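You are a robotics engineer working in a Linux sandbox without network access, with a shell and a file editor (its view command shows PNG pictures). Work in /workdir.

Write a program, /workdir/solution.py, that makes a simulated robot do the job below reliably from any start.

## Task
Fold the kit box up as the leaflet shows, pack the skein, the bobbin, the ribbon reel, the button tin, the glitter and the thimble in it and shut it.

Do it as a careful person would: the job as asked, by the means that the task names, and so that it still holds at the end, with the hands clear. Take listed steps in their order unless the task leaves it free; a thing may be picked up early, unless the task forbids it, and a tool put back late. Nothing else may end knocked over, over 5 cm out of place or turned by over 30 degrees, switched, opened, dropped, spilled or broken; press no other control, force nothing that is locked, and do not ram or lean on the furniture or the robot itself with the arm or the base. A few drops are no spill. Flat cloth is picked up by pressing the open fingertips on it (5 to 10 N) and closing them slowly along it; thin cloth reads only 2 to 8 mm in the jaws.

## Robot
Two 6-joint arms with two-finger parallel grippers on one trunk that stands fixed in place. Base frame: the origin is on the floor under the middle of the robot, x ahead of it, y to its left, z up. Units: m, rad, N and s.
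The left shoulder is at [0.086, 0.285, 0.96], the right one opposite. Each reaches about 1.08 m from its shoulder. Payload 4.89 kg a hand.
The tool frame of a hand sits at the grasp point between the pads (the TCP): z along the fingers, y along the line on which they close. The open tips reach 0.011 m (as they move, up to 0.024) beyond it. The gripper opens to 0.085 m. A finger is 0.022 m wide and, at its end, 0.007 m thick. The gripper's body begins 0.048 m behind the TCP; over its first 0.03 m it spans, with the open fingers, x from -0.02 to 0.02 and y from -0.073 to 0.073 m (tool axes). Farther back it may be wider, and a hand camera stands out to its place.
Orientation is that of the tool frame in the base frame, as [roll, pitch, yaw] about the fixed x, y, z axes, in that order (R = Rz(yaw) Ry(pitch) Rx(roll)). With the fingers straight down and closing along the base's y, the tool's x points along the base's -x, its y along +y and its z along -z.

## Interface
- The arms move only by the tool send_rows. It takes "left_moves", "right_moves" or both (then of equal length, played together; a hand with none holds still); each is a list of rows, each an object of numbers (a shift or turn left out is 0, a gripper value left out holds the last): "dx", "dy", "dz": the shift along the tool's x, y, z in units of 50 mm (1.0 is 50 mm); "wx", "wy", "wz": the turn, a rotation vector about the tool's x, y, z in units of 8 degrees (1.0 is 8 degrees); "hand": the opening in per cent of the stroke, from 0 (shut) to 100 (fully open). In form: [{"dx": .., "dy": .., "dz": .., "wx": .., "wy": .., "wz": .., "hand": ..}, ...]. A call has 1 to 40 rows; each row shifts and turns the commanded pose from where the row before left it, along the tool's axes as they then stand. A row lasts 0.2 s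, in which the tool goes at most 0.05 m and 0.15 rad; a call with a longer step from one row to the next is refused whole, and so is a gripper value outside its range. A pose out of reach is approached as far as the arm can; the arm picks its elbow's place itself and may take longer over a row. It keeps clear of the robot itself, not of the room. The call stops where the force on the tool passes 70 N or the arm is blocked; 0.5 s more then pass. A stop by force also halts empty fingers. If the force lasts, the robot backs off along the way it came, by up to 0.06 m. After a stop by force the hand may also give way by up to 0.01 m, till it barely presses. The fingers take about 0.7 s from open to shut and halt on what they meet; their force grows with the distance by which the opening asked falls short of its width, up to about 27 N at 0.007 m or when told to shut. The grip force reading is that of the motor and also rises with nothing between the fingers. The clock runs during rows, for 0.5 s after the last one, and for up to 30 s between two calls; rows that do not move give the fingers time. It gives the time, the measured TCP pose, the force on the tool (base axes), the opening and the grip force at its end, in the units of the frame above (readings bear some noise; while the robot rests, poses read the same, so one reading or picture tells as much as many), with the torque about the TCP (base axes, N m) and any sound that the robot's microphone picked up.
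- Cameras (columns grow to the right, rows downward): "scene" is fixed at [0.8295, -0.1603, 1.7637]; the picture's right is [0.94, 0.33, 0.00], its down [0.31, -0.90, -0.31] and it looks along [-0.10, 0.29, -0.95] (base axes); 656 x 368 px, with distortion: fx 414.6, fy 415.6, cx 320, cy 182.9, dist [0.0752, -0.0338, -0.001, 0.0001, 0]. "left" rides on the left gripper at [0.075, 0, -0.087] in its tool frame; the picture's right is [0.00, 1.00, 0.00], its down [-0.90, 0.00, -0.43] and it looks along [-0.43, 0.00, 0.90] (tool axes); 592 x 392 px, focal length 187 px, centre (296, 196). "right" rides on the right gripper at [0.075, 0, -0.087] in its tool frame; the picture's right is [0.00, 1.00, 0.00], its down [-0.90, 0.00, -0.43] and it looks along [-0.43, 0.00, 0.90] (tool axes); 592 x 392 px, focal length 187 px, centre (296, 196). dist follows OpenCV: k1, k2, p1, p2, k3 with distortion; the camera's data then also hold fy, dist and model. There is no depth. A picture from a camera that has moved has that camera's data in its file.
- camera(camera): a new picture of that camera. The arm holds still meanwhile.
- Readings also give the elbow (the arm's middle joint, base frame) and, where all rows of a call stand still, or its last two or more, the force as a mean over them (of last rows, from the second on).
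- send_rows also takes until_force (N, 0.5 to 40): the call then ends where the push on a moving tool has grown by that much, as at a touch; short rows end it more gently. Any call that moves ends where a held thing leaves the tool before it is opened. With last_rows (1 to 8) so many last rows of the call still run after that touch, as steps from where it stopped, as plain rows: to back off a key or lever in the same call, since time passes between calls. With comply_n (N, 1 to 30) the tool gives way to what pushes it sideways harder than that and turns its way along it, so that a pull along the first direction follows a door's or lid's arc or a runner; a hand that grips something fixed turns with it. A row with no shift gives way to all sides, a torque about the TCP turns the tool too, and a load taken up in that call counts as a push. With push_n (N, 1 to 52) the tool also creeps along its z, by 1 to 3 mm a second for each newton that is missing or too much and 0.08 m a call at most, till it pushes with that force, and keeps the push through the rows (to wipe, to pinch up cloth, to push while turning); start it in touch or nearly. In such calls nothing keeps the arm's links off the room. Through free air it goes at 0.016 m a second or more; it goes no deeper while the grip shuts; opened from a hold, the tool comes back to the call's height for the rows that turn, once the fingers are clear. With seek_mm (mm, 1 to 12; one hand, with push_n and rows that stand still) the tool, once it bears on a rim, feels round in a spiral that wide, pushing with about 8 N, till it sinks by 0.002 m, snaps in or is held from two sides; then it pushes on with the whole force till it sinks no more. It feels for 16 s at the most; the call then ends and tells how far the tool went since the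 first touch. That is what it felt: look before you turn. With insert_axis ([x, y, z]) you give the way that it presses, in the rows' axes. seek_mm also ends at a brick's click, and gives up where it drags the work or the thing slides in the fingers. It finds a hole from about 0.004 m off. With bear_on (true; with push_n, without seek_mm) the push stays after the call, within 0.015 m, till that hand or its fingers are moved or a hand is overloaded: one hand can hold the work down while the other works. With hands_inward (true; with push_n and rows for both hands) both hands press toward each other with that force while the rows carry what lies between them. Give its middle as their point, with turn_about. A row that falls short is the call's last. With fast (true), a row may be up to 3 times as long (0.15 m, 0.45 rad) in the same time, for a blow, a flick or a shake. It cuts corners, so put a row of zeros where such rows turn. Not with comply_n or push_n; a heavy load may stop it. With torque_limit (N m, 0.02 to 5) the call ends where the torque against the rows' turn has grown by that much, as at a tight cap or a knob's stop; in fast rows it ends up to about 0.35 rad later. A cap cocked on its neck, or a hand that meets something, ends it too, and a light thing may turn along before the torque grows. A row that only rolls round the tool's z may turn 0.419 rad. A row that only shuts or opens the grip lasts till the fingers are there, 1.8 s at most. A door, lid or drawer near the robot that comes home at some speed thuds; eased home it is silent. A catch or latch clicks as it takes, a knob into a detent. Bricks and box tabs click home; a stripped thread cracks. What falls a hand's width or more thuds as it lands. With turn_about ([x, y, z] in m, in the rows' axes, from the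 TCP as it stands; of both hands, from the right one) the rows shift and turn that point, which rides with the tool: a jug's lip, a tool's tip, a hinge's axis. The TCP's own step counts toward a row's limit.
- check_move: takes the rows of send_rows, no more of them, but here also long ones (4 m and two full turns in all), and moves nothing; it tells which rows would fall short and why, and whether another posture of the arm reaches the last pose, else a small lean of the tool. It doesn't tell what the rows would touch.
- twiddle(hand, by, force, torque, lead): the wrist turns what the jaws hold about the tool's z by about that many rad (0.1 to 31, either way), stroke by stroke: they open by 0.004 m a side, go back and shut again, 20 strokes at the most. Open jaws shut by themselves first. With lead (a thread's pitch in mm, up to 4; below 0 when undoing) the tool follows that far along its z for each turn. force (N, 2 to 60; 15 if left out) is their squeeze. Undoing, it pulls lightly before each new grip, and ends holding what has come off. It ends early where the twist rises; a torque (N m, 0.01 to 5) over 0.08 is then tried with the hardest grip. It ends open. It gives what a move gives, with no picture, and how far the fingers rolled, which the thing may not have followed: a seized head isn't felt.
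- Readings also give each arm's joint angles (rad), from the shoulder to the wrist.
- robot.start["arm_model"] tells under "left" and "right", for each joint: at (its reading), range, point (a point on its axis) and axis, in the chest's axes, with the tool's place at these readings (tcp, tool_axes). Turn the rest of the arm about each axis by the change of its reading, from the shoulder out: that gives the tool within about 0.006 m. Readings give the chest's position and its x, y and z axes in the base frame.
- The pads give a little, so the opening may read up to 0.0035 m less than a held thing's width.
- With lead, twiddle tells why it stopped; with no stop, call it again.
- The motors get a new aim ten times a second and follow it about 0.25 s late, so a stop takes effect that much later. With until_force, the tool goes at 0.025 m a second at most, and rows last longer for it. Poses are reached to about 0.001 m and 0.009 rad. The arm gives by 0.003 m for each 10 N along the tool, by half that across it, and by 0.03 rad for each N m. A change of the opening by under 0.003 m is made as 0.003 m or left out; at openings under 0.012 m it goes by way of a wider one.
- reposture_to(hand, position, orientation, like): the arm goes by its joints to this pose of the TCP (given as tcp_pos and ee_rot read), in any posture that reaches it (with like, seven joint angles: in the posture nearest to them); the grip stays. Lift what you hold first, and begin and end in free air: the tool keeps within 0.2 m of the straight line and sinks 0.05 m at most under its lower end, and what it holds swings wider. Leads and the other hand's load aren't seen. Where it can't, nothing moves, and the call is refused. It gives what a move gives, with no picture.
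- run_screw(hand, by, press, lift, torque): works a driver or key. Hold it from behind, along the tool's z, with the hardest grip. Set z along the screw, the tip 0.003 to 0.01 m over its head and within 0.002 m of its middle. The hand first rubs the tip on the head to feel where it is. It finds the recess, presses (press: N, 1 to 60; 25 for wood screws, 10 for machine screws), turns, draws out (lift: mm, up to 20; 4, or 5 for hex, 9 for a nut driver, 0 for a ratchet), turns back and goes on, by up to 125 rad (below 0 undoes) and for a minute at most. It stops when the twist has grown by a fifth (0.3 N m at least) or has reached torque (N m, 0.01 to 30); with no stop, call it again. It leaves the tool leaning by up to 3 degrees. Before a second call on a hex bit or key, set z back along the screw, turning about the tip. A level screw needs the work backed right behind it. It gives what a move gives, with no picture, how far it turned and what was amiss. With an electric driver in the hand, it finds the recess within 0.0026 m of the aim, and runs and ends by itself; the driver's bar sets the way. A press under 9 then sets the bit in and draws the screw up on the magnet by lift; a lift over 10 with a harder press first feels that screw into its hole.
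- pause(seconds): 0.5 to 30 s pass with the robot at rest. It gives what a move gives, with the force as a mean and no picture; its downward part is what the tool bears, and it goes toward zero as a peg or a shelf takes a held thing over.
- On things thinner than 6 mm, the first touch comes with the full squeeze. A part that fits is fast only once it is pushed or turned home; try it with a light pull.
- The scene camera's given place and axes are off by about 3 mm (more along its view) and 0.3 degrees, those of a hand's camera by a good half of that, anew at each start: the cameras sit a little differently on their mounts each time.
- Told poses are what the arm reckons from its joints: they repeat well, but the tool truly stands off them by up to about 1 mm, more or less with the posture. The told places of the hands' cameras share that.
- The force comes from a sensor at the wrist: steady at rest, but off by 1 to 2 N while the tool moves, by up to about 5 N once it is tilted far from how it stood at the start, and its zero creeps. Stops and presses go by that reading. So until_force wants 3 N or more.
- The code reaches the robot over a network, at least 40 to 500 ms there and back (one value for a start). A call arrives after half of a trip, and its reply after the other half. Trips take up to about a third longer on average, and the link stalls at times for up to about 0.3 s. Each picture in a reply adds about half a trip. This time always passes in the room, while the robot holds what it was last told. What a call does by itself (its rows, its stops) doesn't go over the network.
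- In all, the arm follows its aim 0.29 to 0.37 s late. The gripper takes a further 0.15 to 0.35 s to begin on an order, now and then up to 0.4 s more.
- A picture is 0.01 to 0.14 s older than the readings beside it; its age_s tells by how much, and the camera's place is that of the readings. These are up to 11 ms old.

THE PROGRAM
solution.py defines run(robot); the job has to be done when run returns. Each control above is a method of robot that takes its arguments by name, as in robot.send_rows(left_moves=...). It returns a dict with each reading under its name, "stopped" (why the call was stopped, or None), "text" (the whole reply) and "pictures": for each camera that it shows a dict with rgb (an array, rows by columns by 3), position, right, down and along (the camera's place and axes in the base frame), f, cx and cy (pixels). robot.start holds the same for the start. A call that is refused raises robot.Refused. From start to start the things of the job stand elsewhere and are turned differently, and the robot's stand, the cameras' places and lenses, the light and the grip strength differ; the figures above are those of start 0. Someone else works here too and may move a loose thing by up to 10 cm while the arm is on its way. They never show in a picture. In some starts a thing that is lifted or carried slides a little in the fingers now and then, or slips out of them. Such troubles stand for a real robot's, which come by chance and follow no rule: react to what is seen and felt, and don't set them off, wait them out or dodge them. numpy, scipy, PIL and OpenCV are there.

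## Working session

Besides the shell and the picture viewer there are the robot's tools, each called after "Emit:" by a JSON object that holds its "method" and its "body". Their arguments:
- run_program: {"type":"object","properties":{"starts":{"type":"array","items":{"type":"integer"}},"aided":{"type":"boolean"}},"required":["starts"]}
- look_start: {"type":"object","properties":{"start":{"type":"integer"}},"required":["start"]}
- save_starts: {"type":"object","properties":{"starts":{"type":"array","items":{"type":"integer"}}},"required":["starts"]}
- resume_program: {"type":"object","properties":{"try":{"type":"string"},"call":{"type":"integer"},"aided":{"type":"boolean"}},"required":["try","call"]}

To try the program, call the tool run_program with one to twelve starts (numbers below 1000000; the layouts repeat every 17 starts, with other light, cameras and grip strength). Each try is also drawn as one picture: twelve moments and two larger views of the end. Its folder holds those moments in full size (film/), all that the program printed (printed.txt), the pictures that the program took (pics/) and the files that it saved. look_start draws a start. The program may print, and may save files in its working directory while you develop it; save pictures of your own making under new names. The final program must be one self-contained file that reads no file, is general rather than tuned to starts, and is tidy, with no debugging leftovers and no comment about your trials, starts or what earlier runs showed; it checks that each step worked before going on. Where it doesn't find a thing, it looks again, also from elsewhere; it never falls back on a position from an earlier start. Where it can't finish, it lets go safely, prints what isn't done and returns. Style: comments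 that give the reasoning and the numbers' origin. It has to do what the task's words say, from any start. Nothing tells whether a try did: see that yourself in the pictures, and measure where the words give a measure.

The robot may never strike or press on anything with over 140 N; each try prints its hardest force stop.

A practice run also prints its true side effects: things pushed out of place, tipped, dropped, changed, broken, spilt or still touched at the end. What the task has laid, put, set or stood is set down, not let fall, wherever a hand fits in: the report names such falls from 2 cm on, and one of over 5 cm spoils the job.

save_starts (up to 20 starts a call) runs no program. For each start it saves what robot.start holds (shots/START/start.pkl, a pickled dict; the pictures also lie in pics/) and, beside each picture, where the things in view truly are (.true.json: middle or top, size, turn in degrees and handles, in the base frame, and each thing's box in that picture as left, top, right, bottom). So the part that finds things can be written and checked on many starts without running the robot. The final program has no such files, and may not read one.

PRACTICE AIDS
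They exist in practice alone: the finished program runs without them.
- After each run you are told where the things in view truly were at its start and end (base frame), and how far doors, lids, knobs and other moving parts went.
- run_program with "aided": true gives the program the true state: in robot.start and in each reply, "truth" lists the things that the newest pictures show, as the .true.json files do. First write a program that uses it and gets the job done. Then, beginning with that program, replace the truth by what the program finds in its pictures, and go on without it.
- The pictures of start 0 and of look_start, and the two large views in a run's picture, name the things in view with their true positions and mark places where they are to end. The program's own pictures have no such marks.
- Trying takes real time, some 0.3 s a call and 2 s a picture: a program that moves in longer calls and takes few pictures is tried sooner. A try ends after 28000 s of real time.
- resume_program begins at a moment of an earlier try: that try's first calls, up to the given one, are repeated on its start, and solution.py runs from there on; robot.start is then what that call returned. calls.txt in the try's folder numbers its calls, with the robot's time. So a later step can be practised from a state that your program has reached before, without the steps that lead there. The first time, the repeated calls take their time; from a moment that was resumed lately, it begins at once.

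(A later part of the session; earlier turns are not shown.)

```bash
cd /workdir; cat src/i_look.py; cat src/l_pack.py
```

```text
# ---------------------------------------------------------------------------------------------
# Looking
# ---------------------------------------------------------------------------------------------

def survey(job):
    """Find the blank, the table and the leaflet, and learn how the cameras sit on their mounts."""
    hands, room = job.hands, job.room
    pictures = job.pictures_in(hands.reply)
    hands.move({side: [shifted(pose, UP * max(5, room.top + 330 - pose[2, 3]))]
                for side, pose in hands.pose.items()}, step=45)
    box = search_box(Box((0, 0, room.top), 0), pictures, range(-180, 180, 4), vec(600, 100), 560)
    room.box = box = fit_box(box, pictures, dict(x=20, y=20, z=20, yaw=5), mounts=MOUNT_DOUBT)[0]
    room.table = find_table(pictures, box)      # for now, as its near edge may be hidden
    for camera in (0, 90, -90, 180):
        room.leaflet = find_leaflet(pictures, box)
        if room.leaflet is not None:
            break
        pictures += job.view(carry(box.frame, (0, 100, 0)), 430, cameras=[box.yaw + camera])
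    else:
        raise Trouble('the leaflet was not found, so the arms cannot keep clear of it')
    # Two pictures with the camera on opposite sides tell its mount's error from the blank's place.
    for side, camera in ((LEFT, -90), (LEFT, 90), (RIGHT, 90), (RIGHT, -90)):
        pictures += job.view(carry(box.frame, (-30, 0, 0)), 260, [side],
                             box.yaw + camera + vec(0, -25, 25))
    pictures += job.view(carry(box.frame, (-330, 0, 0)), 300,
                         cameras=box.yaw + vec(60, 90, 120, -60, -90, -120))
    room.box = fit_box(box, pictures, dict(x=5, y=5, z=5, yaw=1), mounts=MOUNT_DOUBT)[0]
    room.top = job.box.origin[2] = feel_top(job)
    for mount in job.mounts.values():
        mount[:] = 0
    room.box = fit_box(job.box, pictures, dict(x=5, y=5, yaw=1), mounts=MOUNT_DOUBT)[0]
    borne, expected = edge_tally(job.box, pictures, PANELS)
    if borne < 0.5 * expected:
        raise Trouble('the flat blank was not found')
    room.table, room.leaflet[2, 3] = find_table(pictures, job.box), room.top
    return pictures


def feel_top(job):
    """The table's height, from a touch on the blank."""
    def touch(job, side, camera):
        job.hands.travel({side: (job.box.pose(vec(-30, 0, 90), tool(camera)), 0)})
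        job.hands.nudge(side, -82 * UP, step=20, touch='card')
        job.hands.press(side, -UP, 10, 18)

    way = job.plan(touch, [(0, (side, camera)) for side in OTHER for camera in range(0, 360, 90)],
                   job.parking)
    if way is None:
        raise NoWay('the blank is out of reach')
    job.begin(way)
    touch(job, *way.arguments)
    side = way.arguments[0]
    height = carry(job.hands.measured(side), TIP)[2] - CARD
    job.hands.nudge(side, 90 * UP)
    return height


def look(job, changed=(), pictures=None):
    """Find the box anew, and the angles of the `changed` panels: first from where the hands are,
    then from right above with the camera on one side after the other."""
    pictures = pictures or [job.picture(side) for side in OTHER]
    target = np.mean([job.box.corners()[name].mean(0) for name in ('floor', *changed)], axis=0)
    for attempt in range(5):
        box, error = relocate(job.box, pictures, changed)
        if error < 1:
            job.place_box(box)
            return
        if attempt == 1:
            pictures.append(job.picture('scene'))
        cameras = job.box.yaw + 135 * attempt + vec(-45, 0, 45) if attempt else range(0, 360, 45)
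        pictures += job.view(target, 260 + 30 * attempt, cameras=cameras)
    # A panel that shows too little of itself is put where it fits best, if all else fits.
    box, error = locate(box, pictures)
    if error >= 1:
        raise Trouble('the box was not seen well enough')
    job.place_box(box)


def look_at_lid(job):
    """Find how the lid stands: roughly, so that the hands can keep clear of it, and then from both
    sides and from behind, where a gap under it shows."""
    pictures = [job.picture(camera) for camera in job.mounts]
    job.place_box(swing_lid(job.box, pictures))
    for camera in (90, -90, 180):
        pictures += job.view(job.box.origin + WALL * UP, 270,
                             cameras=job.box.yaw + camera + vec(0, -25, 25))
    job.place_box(swing_lid(job.box, pictures))
    look(job, pictures=pictures)


def glance(job, cameras=OTHER):
    """Correct the box's place from where the hands are, if it is seen well from there.  Returns
    whether it is now known; for that, a poor view will do if it shows the box unmoved."""
    if not job.hands.live:
        return True
    box, error = relocate(job.box, [job.picture(camera) for camera in cameras])
    if error < 1:
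        job.place_box(box)
    return error < 3 and max(apart(box.frame, job.box.frame)) < 3


def find(job, name):
    """Find a thing anew: from above its place, with the camera on several sides, and at last from
    all over the table.  In good views it has a likeness of 0.5 to 0.9, while other things, edges
    and shadows seldom get to 0.4."""
    room, pictures, last = job.room, [], job.room.things[name]
    spots = grid(room.table, span(120, 780, 220), span(110, 550, 220)).reshape(-1, 3)
    spots = [last.middle()] * 3 + sorted(spots, key=lambda spot: norm(spot - last.middle()))
    for attempt, spot in enumerate(spots):
        cameras = 135 * attempt + vec(-45, 0, 45) if attempt else range(0, 360, 45)
        pictures = pictures[-2:] + job.view(spot, 250, cameras=cameras, slant=0.3)
        # Coarse views add up, but one with glare on the thing must not spoil a clear one.
        match = max((match_near(room, last, some) for some in (pictures, pictures[-1:])),
                    key=lambda match: match.likeness)
        if match.likeness < 0.5:
            # It may have been moved by 100, or have slipped from the fingers and tipped over.
            # What looks like it elsewhere has to do so in two more views, unlike a shadow.
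            other = match_far(room, name, pictures, spot, 150)
            if other.likeness > max(match.likeness, 0.3):
                pictures = job.views(other.thing.middle(), 240)
                match = max(match_near(room, other.thing, pictures),
                            match_far(room, name, pictures, other.thing.middle(), 50),
                            key=lambda match: match.likeness)
                match = match._replace(likeness=match.likeness * min(match.views / 1.5, 1))
        if match.likeness > 0.42:
            room.things[name] = match.thing
            return
    raise Trouble(f'the {name} was not found')


def find_all(job, pictures):
    """Find the six things.  The blank takes up the near half of the table, and has been seen."""
    room = job.room
    for spot in grid(room.table, (560, 780), (110, 300)).reshape(-1, 3):
        pictures += job.view(spot, 300)
    middle = carry(room.table, (*TABLE_SIZE / 2, 0))
    for name in SIZES:
        match = match_far(room, name, pictures, middle, 550, tipped=False)
        room.things[name] = match.thing
        if match.likeness < 0.5:
            find(job, name)


def check_things(job, pictures, wanted=()):
    """See that the `wanted` things are where they are taken to be.  Find them anew if not, and so
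    any other thing whose place these pictures show to be bare."""
    for name, thing in list(job.room.things.items()):
        match = match_near(job.room, thing, pictures)
        if name not in wanted:
            gone = match.views > 0.9 and match.likeness < 0.15
        elif match.likeness > 0.5:
            gone, job.room.things[name] = False, match.thing
        else:
            # A thing loses its gloss in the hand's shadow, so in its place a faint likeness does.
            gone = match.likeness < 0.25 or apart(match.thing.frame, thing.frame)[0] > 4
        if gone:
            find(job, name)


# ---------------------------------------------------------------------------------------------
# Packing
# ---------------------------------------------------------------------------------------------

# The corners (u, v) of the part of the floor that ears, wings and flap keep clear of as the lid
# comes down.
PACKING = vec(-76, -78), vec(68, 78)
# A place (u, v) for each thing, the skein lying along v.  Packed in order, things and fingers
# then keep 10 from each other and from the walls.
SLOTS = {'skein': (-2, 32), 'bobbin': (46, 37), 'ribbon reel': (-6, -53), 'button tin': (45, -31),
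         'glitter': (-48, -8), 'thimble': (-47, 42)}


# A thing in a hand, and the tool's pose in the thing's frame.
Load = collections.namedtuple('Load', 'side thing grasp')


def spare_room(thing, poses):
    """How far inside the packing area a thing lies, at each of these poses in the box's frame."""
    outline = thing.outline(poses)[..., :2]
    return np.minimum(outline - PACKING[0], PACKING[1] - outline).min((1, 2))


def is_packed(job, thing, slack=4):
    """Whether a thing lies in the packing area, give or take what pictures can tell."""
    return spare_room(thing, (invert(job.box.frame) @ thing.frame)[None])[0] > -slack


def opening_for(thing, slope):
    """13 to spare a side; less where the jaws slope (a sine), or the lower one would be in the
    table before they are round the thing."""
    return thing.width + 26 - 22 * abs(slope)


def grasps(thing):
    """Costs, and tool poses in a thing's frame, for taking it by its sides.  The hand leans to
    reach far, best away from its camera.  A round thing lets the jaws stay level then, but for the
    farthest places, where that would take the last joint to its stop."""
    is_round, costs, poses = not thing.lies, [], []
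    # What leans on a wall is taken farther down, where the fingers are clear of that.
    middle = UP * thing.height * (0.7 if is_round else 0.5) - (thing.tip == 45) * vec(16, 0, 12)
    for camera, lean, roll in itertools.product(
            range(0, 360, 15 if is_round else 180), (-25, -12, 0, 12, 22, 30, 37, 44, 51, 58),
            (0, -10, 10) if is_round else (0, -10, 10, -20, 20, -27, 27, -33, 33, -38, 38)):
        if is_round and roll and lean < 44:
            continue
        axes = turn(heading(camera), roll) @ tool(camera, camera + 180, lean)
        # The pads' lowest corner stays 2.5 over the table, also while the jaws are still open.
        wide = opening_for(thing, axes[2, 1])
        low = 2.5 + PAD_X * abs(axes[2, 0]) + (wide / 2 + 5) * abs(axes[2, 1])
        beyond = min((middle[2] - low) / -axes[2, 2], 11)
        if beyond > -5:
            poses.append(frame(middle + (beyond - reach(thing.width)) * axes[:, 2], axes))
            costs.append(abs(lean) / 20 + (roll / (6 if is_round else 14)) ** 2)
    return np.array(costs), np.array(poses)


def places_in_box(job, thing):
    """Costs, and poses in the box's frame, of the free places nearest to a thing's slot."""
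    offsets = np.arange(-10, 11) * np.abs(np.arange(-10, 11)) ** 0.5 * 3.5
    slot = vec(*SLOTS[thing.name], CARD)
    spots = grid(frame(slot), offsets, offsets).reshape(-1, 3)
    poses = np.array([level(spot, 90) for spot in spots[norm(spots - slot).argsort()]])
    free = job.room.clearance(thing.outline(job.box.frame @ poses) + 5 * UP) > 5
    poses = poses[free & (spare_room(thing, poses) >= 0)][:50]
    yaws = range(0, 360, 180 if thing.lies else 15)
    poses = np.concatenate([poses @ level(0 * UP, yaw) for yaw in yaws])
    return norm(poses[:, :3, 3] - slot) / 8, poses


def places_on_table(job, thing):
    """The same for free places on the table near the box, where both arms reach well."""
    box, offsets = job.box, span(-360, 360, 30)
    spots = grid(box.frame, offsets, offsets).reshape(-1, 3)
    costs = norm(spots - box.origin) / 100 + norm(spots - thing.frame[:3, 3]) / 200
    free = ((job.room.clearance(spots[:, None] + 30 * UP) > 85) & (norm(spots - box.origin) > 150)
            & (job.room.inside(spots) > 60) & (norm(spots - thing.frame[:3, 3]) > 60)
            & (spots[:, 0] < 870))
    order = np.flatnonzero(free)[costs[free].argsort()][:30]
    swings = (0, -30, 30, -60, 60)
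    poses = [invert(box.frame) @ level(spots[i], azimuth(thing.frame[:3, 0]) + swing)
             for i in order for swing in swings]
    return (costs[order, None] + np.abs(swings) / 100).ravel(), np.reshape(poses, (-1, 4, 4))


def take(job, side, name, grasp):
    """Take a thing from where it stands."""
    hands, thing = job.hands, job.room.things[name]
    pose, wide = thing.frame @ grasp, opening_for(thing, grasp[2, 1])
    hands.travel({side: (shifted(pose, -75 * pose[:3, 2]), wide)})
    hands.go(side, shifted(pose, -42 * pose[:3, 2]), touch='things')
    job.load = Load(side, job.room.things.pop(name), grasp)
    # Feeling its way, as the thing may have been moved since the last picture.
    if hands.go(side, pose, step=5, touch='things', until_force=6):
        raise Trouble('a finger met something on the way down')
    # Jaws told to shut press with up to 45 N, which would crack the reel.  They go in by their
    # least step, which adds 20 N at most, till they hold firmly.  The skein gives by 12 till then.
    first = thing.width - (15 if name == 'skein' else 2.5)
    for opening in np.arange(first, 0.3 * thing.width, -3.2):
        hands.grip(side, opening, 'things')
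        if hands.holds(side, 10):
            break
    hands.expect_hold(side, 0, wide - 4)


def slide(job, side, name, pose, dip, pull):
    """Slide a thing that the jaws cannot get round.  The shut tips come down to `pose`, or till
    they touch it, and then go on by `dip` and by `pull`."""
    hands, thing = job.hands, job.room.things[name]
    hands.travel({side: (shifted(pose, 60 * UP + pull), 0)})
    job.load = Load(side, job.room.things.pop(name), invert(thing.frame) @ pose)
    hands.go(side, shifted(pose, 20 * UP), touch='things')
    hands.go(side, pose, step=4, touch='things', until_force=3)
    dipped = shifted(hands.pose[side], dip)
    hands.go(side, dipped, shifted(dipped, pull), step=4, touch='things')
    hands.nudge(side, 60 * UP, touch='things')
    job.load, job.room.things[name] = None, thing.moved(shifted(thing.frame, pull))


def bring(job, goal):
    """Carry the held thing, level, to over its `goal` in the box's frame.  It goes only as high as
    it has to, so that it would not fall far."""
    hands, (side, thing, grasp) = job.hands, job.load
    start, end = hands.pose[side] @ invert(grasp), job.box.frame @ goal
    yaw, swing = azimuth(start[:3, 0]), wrap(azimuth(end[:3, 0]) - azimuth(start[:3, 0]))
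    shift = end[:3, 3] - start[:3, 3]
    # Of the two ways to turn, the one that does not take the last joint past its stop.
    for swing in (swing, swing - math.copysign(360, swing)):
        count = math.ceil(max(norm(shift[:2]) / 15, abs(swing) / 7, 1))
        poses = np.array([level(start[:3, 3] + share * shift, yaw + share * swing)
                          for share in np.linspace(0, 1, count + 1)])
        if Posture(side, poses @ grasp).smooth():
            break
    heights, above = np.full(len(poses), np.inf), np.full(len(poses), True)
    for height in range(112, 10, -6):
        poses[:, 2, 3] = job.room.top + height
        spheres = Posture(side, poses @ grasp).spheres(thing.width)
        free = np.minimum(job.room.clearance(thing.outline(poses)), job.room.gap(spheres)) > 13
        above &= free | (heights == np.inf)
        heights[above & free] = height
    if heights.max() == np.inf:
        raise NoWay('something is in the way')
    # Rising and sinking by 10 a step at most, it is up in good time.
    steps = np.arange(len(poses))
    slopes = 10 * (np.abs(steps - steps[:, None]) - 1).clip(0)
    poses[:, 2, 3] = job.room.top + (heights - slopes).max(1)
    hands.go(side, *poses @ grasp, step=20, touch='things')
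    hands.expect_hold(side, 0, STROKE)


def put(job, goal):
    """Lower the held thing till it stands, which is early if it has slid in the fingers."""
    hands, (side, thing, grasp) = job.hands, job.load
    thing = thing.moved(job.box.frame @ goal)
    pose = thing.frame @ grasp
    height = hands.pose[side][2, 3] - pose[2, 3]
    hands.go(side, shifted(pose, height * UP), touch='things')
    if height > 50:
        hands.go(side, shifted(pose, 45 * UP), step=15, touch='things')
    hands.go(side, shifted(pose, -1.5 * UP), step=5, touch='things', until_force=4)
    if hands.pose[side][2, 3] > pose[2, 3] + 20:
        hands.go(side, shifted(pose, height * UP), step=15)
        raise Trouble('it met something on the way down')
    hands.grip(side, max(hands.width(side), thing.width) + 8, 'things')
    job.load = None
    hands.go(side, shifted(pose, -35 * pose[:3, 2]), shifted(pose, 50 * UP - 35 * pose[:3, 2]),
             step=15, touch='things')
    job.room.things[thing.name] = thing


def deliver(job, side, goal):
    bring(job, goal)
    put(job, goal)


def fetch(job, side, name, grasp, goal):
    take(job, side, name, grasp)
    deliver(job, side, goal)


def best_goals(job, side, thing, grasp, places, count):
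    """The few cheapest (cost, goal) among `places` for a thing that is held in this way."""
    costs, goals = places
    poses = job.box.frame @ goals @ grasp
    near = Posture(side, poses).spare > 1
    if not near.any():
        return []
    rows = np.stack([poses[near] @ frame(-back * UP) for back in (0, 18, 35)], axis=1)
    costs = costs[near] + job.rate(side, rows, thing.width + 8, 'things')[0]
    return [(costs[i], goals[near][i]) for i in costs.argsort()[:count] if costs[i] < np.inf]


def plan_fetch(job, name, find_places):
    """The cheapest Way to bring a thing to one of the places that find_places gives, or None."""
    without = job.twin()
    thing = without.room.things.pop(name)
    (costs, poses), places, options = grasps(thing), find_places(without, thing), []
    rows = thing.frame @ np.stack([poses @ frame(-75 * UP), poses], axis=1)
    for side in OTHER:
        totals = costs + without.rate(side, rows, np.repeat(opening_for(thing, poses[:, 2, 1]), 2),
                                      'things')[0]
        options += [(totals[i], i, side) for i in totals.argsort()[:12] if totals[i] < np.inf]
    best = None
    for total, i, side in sorted(options) if len(places[0]) else ():
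        if best and total + places[0].min() + 1 > best.cost:
            break
        variants = [(costs[i] + cost, (side, name, poses[i], goal))
                    for cost, goal in best_goals(without, side, thing, poses[i], places, 5)]
        way = job.plan(fetch, variants, job.parking)
        best = way if way and (not best or way.cost < best.cost) else best
    return best


def plan_deliver(job, find_places):
    """The same for the thing that is held."""
    side, thing, grasp = job.load
    goals = best_goals(job, side, thing, grasp, find_places(job, thing), 30)
    return job.plan(deliver, [(cost, (side, goal)) for cost, goal in goals], job.parking)


def plan_slide(job, name):
    """The cheapest Way to slide a thing to where it has more room, or else nearer; or None."""
    without, variants = job.twin(), []
    thing = without.room.things.pop(name)
    pulls = np.vstack([far * RING for far in (0, 8, 16, 24)])
    poses = np.array([shifted(thing.frame, pull) for pull in pulls])
    gaps = without.room.clearance(poses[:, None, :3, 3] + 5 * UP).reshape(4, -1) - thing.width / 2
    merits = np.where(np.minimum.accumulate(gaps) > -8, gaps, -np.inf).ravel()  # not through a wall
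    if is_packed(job, thing, 30):
        merits += 2 * np.minimum(spare_room(thing, invert(job.box.frame) @ poses), 2)
    pull, hemmed_in = pulls[len(RING) + merits[len(RING):].argmax()], gaps[0, 0] < 35
    # Pressed by 1.5, which is 4 N, it follows the pads and the loose box hardly does.
    for side, camera, lean, off in itertools.product(
            OTHER if hemmed_in else (), range(0, 360, 30), (0, 15), (0, 5)):
        axes = tool(camera, azimuth(pull), lean)
        top = thing.middle() + (thing.height / 2 - 3) * UP + off * pull / norm(pull)
        variants.append((lean / 10 + off / 5,
                         (side, name, frame(top - axes @ TIP, axes), -1.5 * UP, pull)))
    # Lying across the arm at the end of its reach, it would need one finger under the table.  It
    # would also roll out from under the tips, so their lower edge is hooked behind its top.
    for side, back, camera, lean in itertools.product(
            OTHER if thing.lies and not hemmed_in else (), range(110, 251, 5), (90, -90),
            (44, 51, 58)):
        axes, behind = tool(back + camera, back, lean), UP - heading(back)
        edge = TIP - vec(0, PAD_Y, 0) * np.sign(axes[2, 1])
        pose = frame(thing.middle() + 0.3 * thing.width * behind - axes @ edge, axes)
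        variants.append((lean / 20, (side, name, pose, -7 * behind, 43 * heading(back))))
    return job.plan(slide, variants, job.parking)


def plan_pack(job, name):
    """Straight into the box; or, if the hand has to lean too far for that, first nearer to it."""
    if job.load:
        thing, plan = job.load.thing, functools.partial(plan_deliver, job)
    else:
        thing, plan = job.room.things[name], functools.partial(plan_fetch, job, name)
    direct = plan(places_in_box)
    if direct and (direct.cost < 6 or norm(thing.frame[:3, 3] - job.box.origin) < 280):
        return direct
    way = plan(places_on_table) or direct or (None if job.load else plan_slide(job, name))
    if way is None:
        raise NoWay('the arms have no way to do it')
    return way
```

```bash
cd /workdir; cat src/m_job.py; cat src/l_shut.py; cat src/c_arm.py
```

```text
# ---------------------------------------------------------------------------------------------
# The job
# ---------------------------------------------------------------------------------------------

def retreat(job, height=125):
    """Let go of the card, and draw both hands back along their fingers, which takes them apart."""
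    hands = job.hands
    for side in sorted(OTHER, key=lambda side: -hands.pose[side][2, 3]):
        try:
            if 1.5 < hands.width(side) < 12:
                hands.grip(side, 30)
            rise = job.room.top + height - carry(hands.pose[side], TIP)[2]
            back = -hands.pose[side][:3, 2]
            if rise > 0:
                first = shifted(hands.pose[side], min(rise, 70) * back / max(back[2], 0.7))
                hands.go(side, first, shifted(first, max(rise - 70, 0) * UP), step=15)
        except Trouble as trouble:
            print(f'Could not lift the {side} hand: {trouble}')


def prepare(job, plan, *wanted):
    """Plan a step and bring the hands to its start; again if anything proves to be elsewhere.  The
    step is about the `wanted` thing, or else about the box."""
    def places():
        return [job.box.frame, *(job.room.things[name].frame for name in SIZES)]

    for _ in range(5):
        way, planned = plan(), places()
        if way is None:
            raise NoWay('the arms have no way to do it')
        job.begin(way)
        pictures = [job.picture(side) for side in (way.arguments[:1] if wanted else OTHER)]
        if not wanted:
            look(job, pictures=pictures)
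        check_things(job, pictures, wanted)
        far, angles = np.transpose(list(map(apart, planned, places())))
        if far.max() < 6 and angles[0] < 2 and angles.max() < 7:
            way.stand.follow(job.box.frame @ invert(planned[0]))
            job.begin(way)
            return way
    raise Trouble('things do not stay put')


def play(job, way):
    """Do a planned fold, with the other hand pinning the box."""
    hands, stand, pinning = job.hands, way.stand, OTHER[way.arguments[0]]
    hands.go(pinning, shifted(stand.pose, 6 * UP))
    # Leaning fingers give as much again as the arm does.
    hands.nudge(pinning, -(6 + 1.25 * stand.force / hands.STIFFNESS) * UP, step=9)
    hands.press(pinning, -UP, stand.force, 8)
    way.script(job, *way.arguments)
    hands.go(pinning, shifted(stand.pose, 4 * UP), stand.above, step=20)
    if way.sequel:
        way.sequel(job, *way.arguments)


def fold(job, name):
    """Make a fold and see that it has taken; if not, again, harder and further."""
    plan, angles, least = FOLDS[name]
    for job.failures in range(5):
        try:
            if plan(job, name) is None:
                make_room(job, [name])
            play(job, prepare(job, lambda: plan(job, name)))
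            job.box.angle.update(angles)
        except Trouble as trouble:
            print(f'The {name} gave trouble: {trouble}')
            retreat(job)
        look(job, list(least))
        short = max(angle - job.box.angle[panel] for panel, angle in least.items())
        if short <= 0:
            job.failures = 0
            if name == 'front wall':
                job.box.angle.update(angles)    # it stands only when locked, and all is square then
            return
        print(f'The {name} is {short:.0f} degrees short')
    raise Trouble(f'the {name} could not be folded')


def make_room(job, names):
    """Slide the box to where these folds can be done, unless they can be done where it is."""
    way = best_move(job, names)
    if way is not None:
        goal = way.arguments[1]
        way = prepare(job, lambda: plan_drag(job, goal))
        drag(job, *way.arguments)
        look(job)


def recover(job):
    """After trouble with a thing: unless the hand still carries it, open and raise the hand."""
    if job.load is None:
        return
    hands, (side, thing, grasp) = job.hands, job.load
    hands.wait(1)
    under = hands.pose[side] @ invert(grasp)
    if hands.holds(side) and under[2, 3] > job.room.top + 8:
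        return
    hands.grip(side, max(hands.opening[side], thing.width + 8))
    job.load = None
    job.room.things[thing.name] = thing.moved(level(vec(*under[:2, 3], job.room.top),
                                                    azimuth(under[:3, 0])))
    hands.nudge(side, max(job.room.top + 75 - carry(hands.pose[side], TIP)[2], 1) * UP, step=15)


def pack(job, name):
    """Put a thing in the box, unless it is there, and see that it lies there."""
    for _ in range(10):
        if job.load is None and is_packed(job, job.room.things[name]):
            return
        try:
            if job.load is None:
                way = prepare(job, lambda: plan_pack(job, name), name)
                if way.script is slide:
                    slide(job, *way.arguments)
                    find(job, name)
                    continue
                take(job, *way.arguments[:3])
            # The box is loose too: it is looked at before the way to it, and from right over it.
            if not glance(job):
                look(job)
            way, planned = plan_pack(job, name), job.box.frame
            job.begin(way)
            side, goal = way.arguments
            bring(job, goal)
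            glance(job, [side])
            if max(apart(planned, job.box.frame)) > 8:
                raise Trouble('the box has been moved')
            put(job, goal)
        except Trouble as trouble:
            print(f'The {name} gave trouble: {trouble}')
            recover(job)
        if job.load is None:
            find(job, name)
    # If it cannot be got away from a wall, it is in the box all the same.
    if job.load or not is_packed(job, job.room.things[name], 20):
        raise Trouble(f'the {name} could not be packed')


def count_contents(job):
    """See all six in the box at once, and pack again what is not."""
    for _ in range(3):
        pictures = job.views(job.box.origin, 250)
        look(job, pictures=pictures)
        check_things(job, pictures, SIZES)
        strays = [name for name in SIZES if not is_packed(job, job.room.things[name], 20)]
        if not strays:
            return
        for name in strays:
            pack(job, name)
    raise Trouble('things do not stay in the box')


def shut(job):
    """Shut the lid, and see that it stays shut."""
    for _ in range(4):
        went_home = True
        try:
            make_room(job, ['lid'])
            play(job, prepare(job, lambda: plan_shut(job, 'lid')))
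        except Trouble as trouble:
            print(f'The lid gave trouble: {trouble}')
            went_home = False
        retreat(job, 250)       # over a lid that springs up again
        look_at_lid(job)
        gap = 180 - job.box.angle['back wall'] - job.box.angle['lid']
        if went_home and gap < 6 and job.box.angle['back wall'] > 80:
            return
        print(f'The lid stands {gap:.0f} degrees open')
        if gap > 60:
            count_contents(job)
            for name in SIZES:
                pack(job, name)     # something may be in its way
    raise Trouble('the lid could not be shut')


def let_go(job):
    """Set down what a hand holds, on a free place or else right there, and lift the hands."""
    try:
        way = job.load and plan_deliver(job, places_on_table)
        if way:
            job.begin(way)
            deliver(job, *way.arguments)
        elif job.load:
            side, thing, grasp = job.load
            height = (job.hands.pose[side] @ invert(grasp))[2, 3] - job.room.top
            job.hands.nudge(side, -height * UP, step=5, until_force=4)
            job.hands.grip(side, thing.width + 8)
    except Trouble as trouble:
        print(f'Could not set it down: {trouble}')
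    retreat(job, 200)


def steps():
    """The job in order: what each step is for, and its function and arguments."""
    yield 'find the blank and the six things', lambda job: find_all(job, survey(job)), ()
    # The blank can be slid only by a side that stands, and has to be done with before the lid.
    first, *walls = STAGES[0][0]
    for names in ([first], walls, STAGES[1][0]):
        if names != [first]:
            yield f'make room for the {names[0]}', make_room, [names]
        for name in names:
            yield f'fold the {name}', fold, [name]
    for name in SIZES:
        yield f'pack the {name}', pack, [name]
    yield 'count the contents', count_contents, ()
    yield 'shut the lid', shut, ()


def run(robot):
    job, to_do = Job(robot), list(steps())
    try:
        while to_do:
            _, step, arguments = to_do[0]
            step(job, *arguments)
            del to_do[0]
        print('The box is folded, packed and shut.')
    except Exception as trouble:    # whatever it is, the hands have to end clear
        print(f'Stopped: {trouble}.')
        print('Not done: ' + ', '.join(purpose for purpose, *_ in to_do) + '.')
        let_go(job)
# ---------------------------------------------------------------------------------------------
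# Shutting the lid
# ---------------------------------------------------------------------------------------------

LID_CREASE = vec(-HALF_U, 0, 53)    # once the back wall stands
AJAR = {'back wall': 88, 'lid': 48}  # as far as the lid goes while the other hand pins the box


def on_lid(job, hand, slope, off=vec(0, 0, 0)):
    """The pose of the shut hand that holds the lid down at a slope, near its free end.  It works
    left (`hand` 1) or right (-1) of the middle, and leans that way to make room for the other."""
    lean = min((90 - slope) * 0.45, 22)
    point = swung(LID_CREASE + hand * 50 * V, U, 140, slope, 1.5 + PAD_X * sin(lean))
    return job.box.pose(point + off, tool(hand * 90, hand * 90, lean), TIP + hand * 7 * V)


def lower_lid(job, side, hand):
    """Push the back wall up from behind, and the lid over."""
    def at(point):
        return job.box.pose(point + hand * 50 * V, tool(hand * 90), TIP + hand * 7 * V)

    job.hands.travel({side: (at(vec(-310, 0, 220)), 0)})
    track = [at(vec(-310, 0, 75))]
    track += [at(swung(vec(-HALF_U, 0, CARD / 2), -U, 216, angle) - 22 * UP)
              for angle in span(30, 90, 6)]
    track += [on_lid(job, hand, slope) for slope in (84, 76, 66, 56, 48, 41)]
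    job.hands.go(side, *track, step=20, touch='card', shapes=())
    job.box.angle.update(AJAR)


def tuck(job, side, hand):
    """Take the lid over with the other hand, fold the flap in behind the front wall and press the
    lid down, while the first hand stands behind the box."""
    hands, other, how = job.hands, OTHER[side], dict(touch='card', shapes=(), close=True)
    crease = LID_CREASE - hand * 25 * V

    def straddling(slope, lower, rise=0):
        # One open finger lies on the lid, 42 from its corner, and the other at `lower`.
        upper = swung(crease, U, LID - 42, slope, 1.5)
        u, _, z = lower - upper
        opening, slant = math.hypot(u, z), math.degrees(math.atan2(-z, u))
        return job.box.pose((upper + lower) / 2 + rise * UP, tool(-hand * 90, 0, slant),
                            reach(opening) * UP), opening

    def on_flap(slope, angle, rise=0, depth=23):
        corner = swung(crease, U, LID, slope)
        return straddling(slope, swung(corner, U, depth, slope - angle, 1.5), rise)

    def behind(u, z):
        return job.box.pose(vec(u, crease[1], z), tool(180, 180, 15), reach(70) * UP), 70

    flap = job.box.angle['flap']
    hands.travel({side: (on_lid(job, hand, 41), 0), other: on_flap(28, flap, 75)},
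                 touch='card', shapes=())
    hands.go(side, on_lid(job, hand, 35), on_lid(job, hand, 29), step=8, **how)
    job.box.angle['lid'] = 60
    glance(job)
    hands.go(other, on_flap(28, flap, 25), on_flap(28, flap, 10), on_flap(28, flap),
             on_flap(25, flap + 3), on_flap(22, flap + 7), **how)
    hands.go(side, on_lid(job, hand, 29, vec(-10, hand * 10, 25)),
             job.box.pose(vec(-60, hand * 80, 130), tool(hand * 135, hand * 120, 15)),
             behind(-125, 90), **how)
    hands.go(side, behind(-112, 38), behind(-97, 38), step=10, **how)
    hands.go(other, on_flap(20, 88), **how)
    # The flap's edge clears the front wall from 96 on.  It is bent no farther than it has to be, as
    # its spring holds the lid down; and it is lowered only once the slow fingers have got there.
    for bend in (104, 110, 116):
        hands.go(other, on_flap(18, bend), on_flap(18, bend), **how)
        if not hands.go(other, on_flap(15, bend), on_flap(12, bend), until_force=9, **how):
            break
    else:
        raise Trouble('the flap does not go in')
    hands.go(other, on_flap(9, 104, 0, 20), **how)
    hands.go(other, *[straddling(slope, vec(u, crease[1], z)) for slope, u, z
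                      in ((6, 84, 60), (3, 90, 59), (0, 94, 58), (-1.5, 94, 57))], **how)
    hands.wait(5)
    held_up = hands.force(other)[2] > 6     # a lid that is home hardly bears on the fingers
    hands.nudge(other, 10 * UP, step=3, **how)
    hands.nudge(other, 60 * UP, **how)
    hands.go(side, behind(-122, 38), behind(-142, 100), step=10, **how)
    if held_up:
        raise Trouble('something holds it up')


# ---------------------------------------------------------------------------------------------
# The arms: inverse kinematics, and a body of spheres to keep them off things
# ---------------------------------------------------------------------------------------------

# From the arm_model that the robot gives; the left arm is the right one's mirror image.
SHOULDER = vec(60, -420, 960)
UPPER_ARM, FOREARM, WRIST_LINK, WRIST_OFFSET, WRIST_TO_TCP = 425, 392, 100, 134, 242
JOINT_LOW = vec(-2.967, -1.658, 0.035, -1.152, -2.967, -3.054)
JOINT_HIGH = vec(2.967, 1.955, 2.862, 4.765, 2.967, 3.054)
# Kept free at the joint stops (rad); most at the elbow, which gets slow and soft near straight.
JOINT_SPARE = vec(0.1, 0.1, 0.15, 0.1, 0.1, 0.1)

STROKE = 85                 # the jaws' full opening
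TIP = vec(0, 0, 24)         # the shut tips' end, in the tool frame
PAD_X, PAD_Y = 11, 7.5      # half the shut tips' width and thickness


def reach(opening):
    """How far the tips stand beyond the TCP: they swing on links 57.5 long."""
    return 24 - 57.2 + np.sqrt(57.5 ** 2 - (opening / 2 - 5.5) ** 2)


class Posture:
    """The joint angles and link places of an arm, elbow up, for a row of tool poses."""

    def __init__(self, side, poses):
        self.poses = poses = np.reshape(poses, (-1, 4, 4))
        self.mirror = mirror = vec(1, -1 if side == LEFT else 1, 1)
        x, z = poses[:, :3, 0] * mirror, poses[:, :3, 2] * mirror
        centre = poses[:, :3, 3] * mirror - WRIST_TO_TCP * z - SHOULDER
        spread = np.maximum(norm(centre[:, :2]), WRIST_OFFSET)
        pan = np.arctan2(centre[:, 1], centre[:, 0]) - np.arcsin(WRIST_OFFSET / spread)
        ahead = np.column_stack([np.cos(pan), np.sin(pan), 0 * pan])
        self.across = np.column_stack([-ahead[:, 1], ahead[:, 0], 0 * pan])
        link = np.cross(z, self.across)
        sine = np.maximum(norm(link), 1e-6)
        self.link = link = link / sine[:, None]
        self.wrist = centre - WRIST_LINK * link - WRIST_OFFSET * self.across
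        far, high = dot(self.wrist, ahead), self.wrist[:, 2]
        cosine = (far ** 2 + high ** 2 - UPPER_ARM ** 2 - FOREARM ** 2) / (2 * UPPER_ARM * FOREARM)
        bend = np.arccos(np.clip(cosine, -1, 1))
        lift = np.arctan2(far, high) - np.arctan2(FOREARM * np.sin(bend),
                                                  UPPER_ARM + FOREARM * np.cos(bend))
        self.elbow = UPPER_ARM * (ahead * np.sin(lift)[:, None] + UP * np.cos(lift)[:, None])
        self.joints = np.column_stack([
            pan, lift, bend, lift + bend + np.arctan2(link[:, 2], dot(link, ahead)),
            np.arctan2(sine, dot(z, self.across)),
            np.arctan2(dot(np.cross(x, link), z), -dot(link, x))])
        room = np.minimum(self.joints - JOINT_LOW, JOINT_HIGH - self.joints)
        self.spare = (room / JOINT_SPARE).min(1)    # 1 or more where all joints have their spare

    def smooth(self):
        """False where the last joint would have to pass its stop from one pose to the next."""
        return np.abs(np.diff(self.joints[:, 5])).max(initial=0) < math.pi

    def rolled_to(self, roll):
        """The same poses, turned about the fingers till the last joint reads `roll`."""
        by = (roll - self.joints[:, 5]) * self.mirror[1]
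        poses = self.poses.copy()
        poses[:, :3, :3] = poses[:, :3, :3] @ Rotation.from_rotvec(by[:, None] * UP).as_matrix()
        return poses

    def spheres(self, opening):
        """Centres (pose, sphere, 3) of the spheres of the hand and then of the links."""
        hand = hand_spheres(np.broadcast_to(opening, len(self.poses)))
        hand = hand @ self.poses[:, :3, :3].transpose(0, 2, 1) + self.poses[:, None, :3, 3]
        parts = np.stack([self.elbow, self.wrist, self.across, self.link], axis=1)
        links = (LINK_SPHERES[:, :4] @ parts + SHOULDER) * self.mirror
        return np.concatenate([hand, links], axis=1)


def finger_spheres():
    """Spheres of both fingers, from the gripper's outline: x, y, z and radius when shut, and the
    share of the tips' motion that each one follows."""
    rows = [(5.5, 3, 18, 6.5, 1), (5.5, 3, 7, 6.5, 1), (5.5, 3.5, -6, 7.5, 1),   # pad
            (4, 12, -23, 12, 1),                                                 # its carrier
            (6, 31, -38, 13, 0.75), (6, 48, -56, 14, 0.35), (0, 46, -74, 18, 0.2),  # outer link
            (10, 12, -40, 11, 0.5)]                                              # inner link
    return np.array([(x * i, y * j, z, r, share) for x, y, z, r, share in rows
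                     for i in ((1, -1) if x else (1,)) for j in (1, -1)], float)


FINGER_SPHERES = finger_spheres()
# Palm, body and wrist along the tool's z, then the camera and its bracket.
BODY_SPHERES = np.array([(0, -20, -70, 24), (0, 20, -70, 24), (0, 0, -102, 42), (0, 0, -135, 42),
                         (0, 0, -170, 43), (0, 0, -205, 43), (0, 0, -255, 45),
                         (50, 0, -112, 24), (80, -8, -102, 24), (80, 8, -102, 24)], float)
# Shares of (elbow, wrist, across, wrist link) that lead from the shoulder to each centre, and
# its radius: shoulder, upper arm, elbow, forearm, and the two wrist housings.
LINK_SPHERES = np.array(
    [(0, 0, 0, 0, 75), (0, 0, 150, 0, 68)]
    + [(s, 0, 138, 0, 55) for s in (0.2, 0.4, 0.6, 0.8)]
    + [(1, 0, across, 0, 64) for across in (20, 85, 150)]
    + [(1 - s, s, 7, 0, 45) for s in np.linspace(0.15, 0.88, 7)]
    + [(0, 1, across, 0, 45) for across in (-10, 40, 85)]
    + [(0, 1, 134, along, 45) for along in (-10, 45, 105)], float)
RADII = np.concatenate([FINGER_SPHERES[:, 3], BODY_SPHERES[:, 3], LINK_SPHERES[:, 4]])
PADS = 16                                           # the first so many spheres: pads and carriers
HAND = len(FINGER_SPHERES) + len(BODY_SPHERES)      # the first so many: the whole hand


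def hand_spheres(openings):
    """Centres of the hand's spheres in the tool frame, for each opening."""
    fingers = np.tile(FINGER_SPHERES[:, :3], (len(openings), 1, 1))
    follows = FINGER_SPHERES[:, 4]
    fingers[..., 1] += np.sign(FINGER_SPHERES[:, 1]) * follows * openings[:, None] / 2
    fingers[..., 2] += follows * (reach(openings)[:, None] - TIP[2])
    return np.concatenate([fingers, np.tile(BODY_SPHERES[:, :3], (len(openings), 1, 1))], axis=1)


def sphere_gaps(a, a_radii, b, b_radii):
    """Gaps (pose, sphere of a, sphere of b) between two sets of spheres."""
    squares = dot(a, a)[..., None] + dot(b, b)[..., None, :] - 2 * a @ np.swapaxes(b, -1, -2)
    return np.sqrt(np.maximum(squares, 0)) - a_radii[:, None] - b_radii
```

```bash
cd /workdir; cat t_b.py; cat t_p.py; cat t_reach4.py; cat d_x.py; cat emb.py; grep "=====\|PRINT\|TRUE\|found" runs/093_start97/log.txt | tail -50
```

```text
from t_a import *
def show(room,th,pic,k=4,cell=1.0,half=40):
    off=cell*np.arange(-half,half+1); view,tb,cd,fl=level_view(room,pic,grid(frame(th.middle()),off,off)); clear=tb|cd|fl; backed=tb|cd
    p=th.drawn(pic.pose[:3,3],cell); g=np.median(view[backed],axis=0) if backed.any() else vec(150,150,150)
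    d=p[...,:3]*1.6+p[...,3:].clip(0)*g; D=np.ones_like(view)*g; h=len(d)//2
    if h>half: d=d[h-half:h+half+1,h-half:h+half+1]; h=half
    D[half-h:half+h+1,half-h:half+h+1]=d
    m=levelled(view,tb,cd,fl,cell)[1] if backed.any() else view
    return cv2.resize(np.vstack([view,D,m]).clip(0,255).astype(np.uint8)[:,:,::-1],None,fx=k,fy=k,interpolation=cv2.INTER_NEAREST)
if __name__=='__main__':
    E=recs.load('074_start62'); room=Room(); room.box=E[8]['box']; pics=[e['pic'] for e in E[:9]]
    room.table=find_table(pics,room.box); room.leaflet=level(vec(618,640,740),0); ims=[]
    far=copy.copy(room); far.inside=lambda p: 100+0*p[...,0]
    for e in E[5:15]:
        th=true_thing(e,'button tin'); m=match_near(room,th,[e['pic']]); m2=match_near(far,th,[e['pic']])
        print(e['n'],'%.2f/%.2f'%m[1:],'%.2f/%.2f'%m2[1:]); ims.append(show(room,th,e['pic'],2))
    E=recs.load('074_start52'); room=room_of('074_start52')
    for e in [e for e in E if e['n']>=334][:7]:
        room.box=e['box']; th=true_thing(e,'button tin'); th=th.moved(th.frame@level(0*UP,90)); m=match_near(room,th,[e['pic']])
        print(e['n'],'%.2f/%.2f'%m[1:]); ims.append(show(room,th,e['pic'],2))
    sheet(ims,10)
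from t_b import *
import core
room=room_of('093_start103'); E=[e for e in recs.load('093_start103') if e['n']>=300][:12]
ims=[]
for e in E:
    room.box=e['box']; th=Thing('ribbon reel',level(vec(850,301,740),0),0)
    m=match_near(room,th,[e['pic']]); print(e['n'],'%.2f/%.1f'%m[1:],m.thing.frame[:2,3],e['pic'].pose[:3,3].round())
    ims.append(show(room,th,e['pic'],3,half=36)[:2*219])
sheet(ims,6)
from t_state import *
j=load('074_start51','fold the back wall'); j.hands.live=False; j.room.things={}
A=[(c,t,l) for c in range(0,360,10) for t in range(120,241,10) for l in (37,44,51,58,65)]
R=np.array([tool(*a) for a in A])
for x in (1110,1120,1130,1140,1150):
    P=np.array([frame(vec(x,302,772)-r@TIP,r) for r in R]); p=Posture(LEFT,P); g=j.room.gap(p.spheres(0),'things')
    ok=(p.spare>1)&(g>0); print(x,ok.sum(),(p.spare>1).sum(),[(A[i],round(g[i])) for i in np.flatnonzero(ok)[np.argsort(-g[ok])][:8]])
Thing.stripes=1

@guarded
def run(robot):
    job=restore(robot,SAVED); h=job.hands
    for s in OTHER: h.pose[s]=h.measured(s); h.opening[s]=h.width(s)
    job.room.things['button tin']=Thing('button tin',job.box.frame@level(vec(47,-32,0),0),0); find(job,'button tin')
    for name in SIZES: pack(job,name); mark(name)
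    count_contents(job); shut(job)
# emb.py MARK RUN... -> d_state.py with the pickled states
import sys,pickle,base64,glob
sts=[pickle.load(open(f'/workdir/runs/{r}/states.pkl','rb'))[sys.argv[1]] for r in sys.argv[2:]]
open('/workdir/d_state.py','w').write('\nSAVED=pickle.loads(base64.b64decode(%r))\n'%base64.b64encode(pickle.dumps(sts)))
print([(r,st['n']) for r,st in zip(sys.argv[2:],sts)])
    TRUE ribbon reel [1036.  171.  749.] inbox [ 380.6 -146.     6.9] yaw 72.0 tilt 0
    TRUE button tin [778. 100. 750.] inbox [ 116.1 -186.7    7.9] yaw -179.0 tilt 0
    TRUE glitter [946. 144. 752.] inbox [ 288.  -162.4    9.9] yaw -22.0 tilt 0
    TRUE thimble [848. 173. 751.] inbox [ 194.  -122.3    8.9] yaw -30.0 tilt 0
===== find the blank and the six things call 29
===== fold the right side call 49
===== make room for the left side call 60
===== fold the left side call 81
===== fold the right front ear call 95
===== fold the left front ear call 109
===== fold the right back ear call 123
===== fold the left back ear call 137
===== fold the front wall call 172
===== make room for the right wing call 172
===== fold the right wing call 193
===== fold the left wing call 215
===== fold the flap call 241
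===== fold the back wall call 260
    TRUE skein [587. 260. 804.] inbox [-2.3 32.2 63.8] yaw 88.0 tilt 0
    TRUE skein [586. 259. 759.] inbox [-2.8 31.8 18.8] yaw 88.0 tilt 0
    found skein [585.8 259.2] tip 90 yaw 88 inbox [-3. 32.]  err 0
===== pack the skein call 277
    TRUE bobbin [639. 265. 823.] inbox [49.5 38.8 82.8] yaw -112.0 tilt 0
    TRUE bobbin [639. 264. 756.] inbox [49.1 38.5 15.8] yaw -112.0 tilt 0
    found bobbin [639.3 263.5] tip 0 yaw -2 inbox [49.5 38. ]  err 1
===== pack the bobbin call 294
    TRUE ribbon reel [1113.  170.  749.] inbox [525.6 -42.    8.8] yaw 71.0 tilt 0
    found ribbon reel [1111.8  170.3] tip 0 yaw 0 inbox [524.4 -41.7]  err 1
PRINT The ribbon reel gave trouble: the arms have no way to do it
    found ribbon reel [1111.8  170.3] tip 0 yaw 0 inbox [524.4 -41.7]  err 1
PRINT The ribbon reel gave trouble: the arms have no way to do it
    found ribbon reel [1111.8  170.3] tip 0 yaw 0 inbox [524.4 -41.7]  err 1
PRINT The ribbon reel gave trouble: the arms have no way to do it
    found ribbon reel [1111.8  170.3] tip 0 yaw 0 inbox [524.4 -41.7]  err 1
PRINT The ribbon reel gave trouble: the arms have no way to do it
    found ribbon reel [1111.8  170.3] tip 0 yaw 0 inbox [524.4 -41.7]  err 1
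PRINT The ribbon reel gave trouble: the arms have no way to do it
    found ribbon reel [1111.8  170.3] tip 0 yaw 0 inbox [524.4 -41.7]  err 1
PRINT The ribbon reel gave trouble: the arms have no way to do it
    found ribbon reel [1111.8  170.3] tip 0 yaw 0 inbox [524.4 -41.7]  err 1
PRINT The ribbon reel gave trouble: the arms have no way to do it
    found ribbon reel [1111.8  170.3] tip 0 yaw 0 inbox [524.4 -41.7]  err 1
PRINT The ribbon reel gave trouble: the arms have no way to do it
    found ribbon reel [1111.8  170.3] tip 0 yaw 0 inbox [524.4 -41.7]  err 1
PRINT The ribbon reel gave trouble: the arms have no way to do it
    found ribbon reel [1111.8  170.3] tip 0 yaw 0 inbox [524.4 -41.7]  err 1
PRINT The ribbon reel gave trouble: the arms have no way to do it
    found ribbon reel [1111.8  170.3] tip 0 yaw 0 inbox [524.4 -41.7]  err 1
PRINT Stopped: the ribbon reel could not be packed.
PRINT Not done: pack the ribbon reel, pack the button tin, pack the glitter, pack the thimble, count the contents, shut the lid.
```

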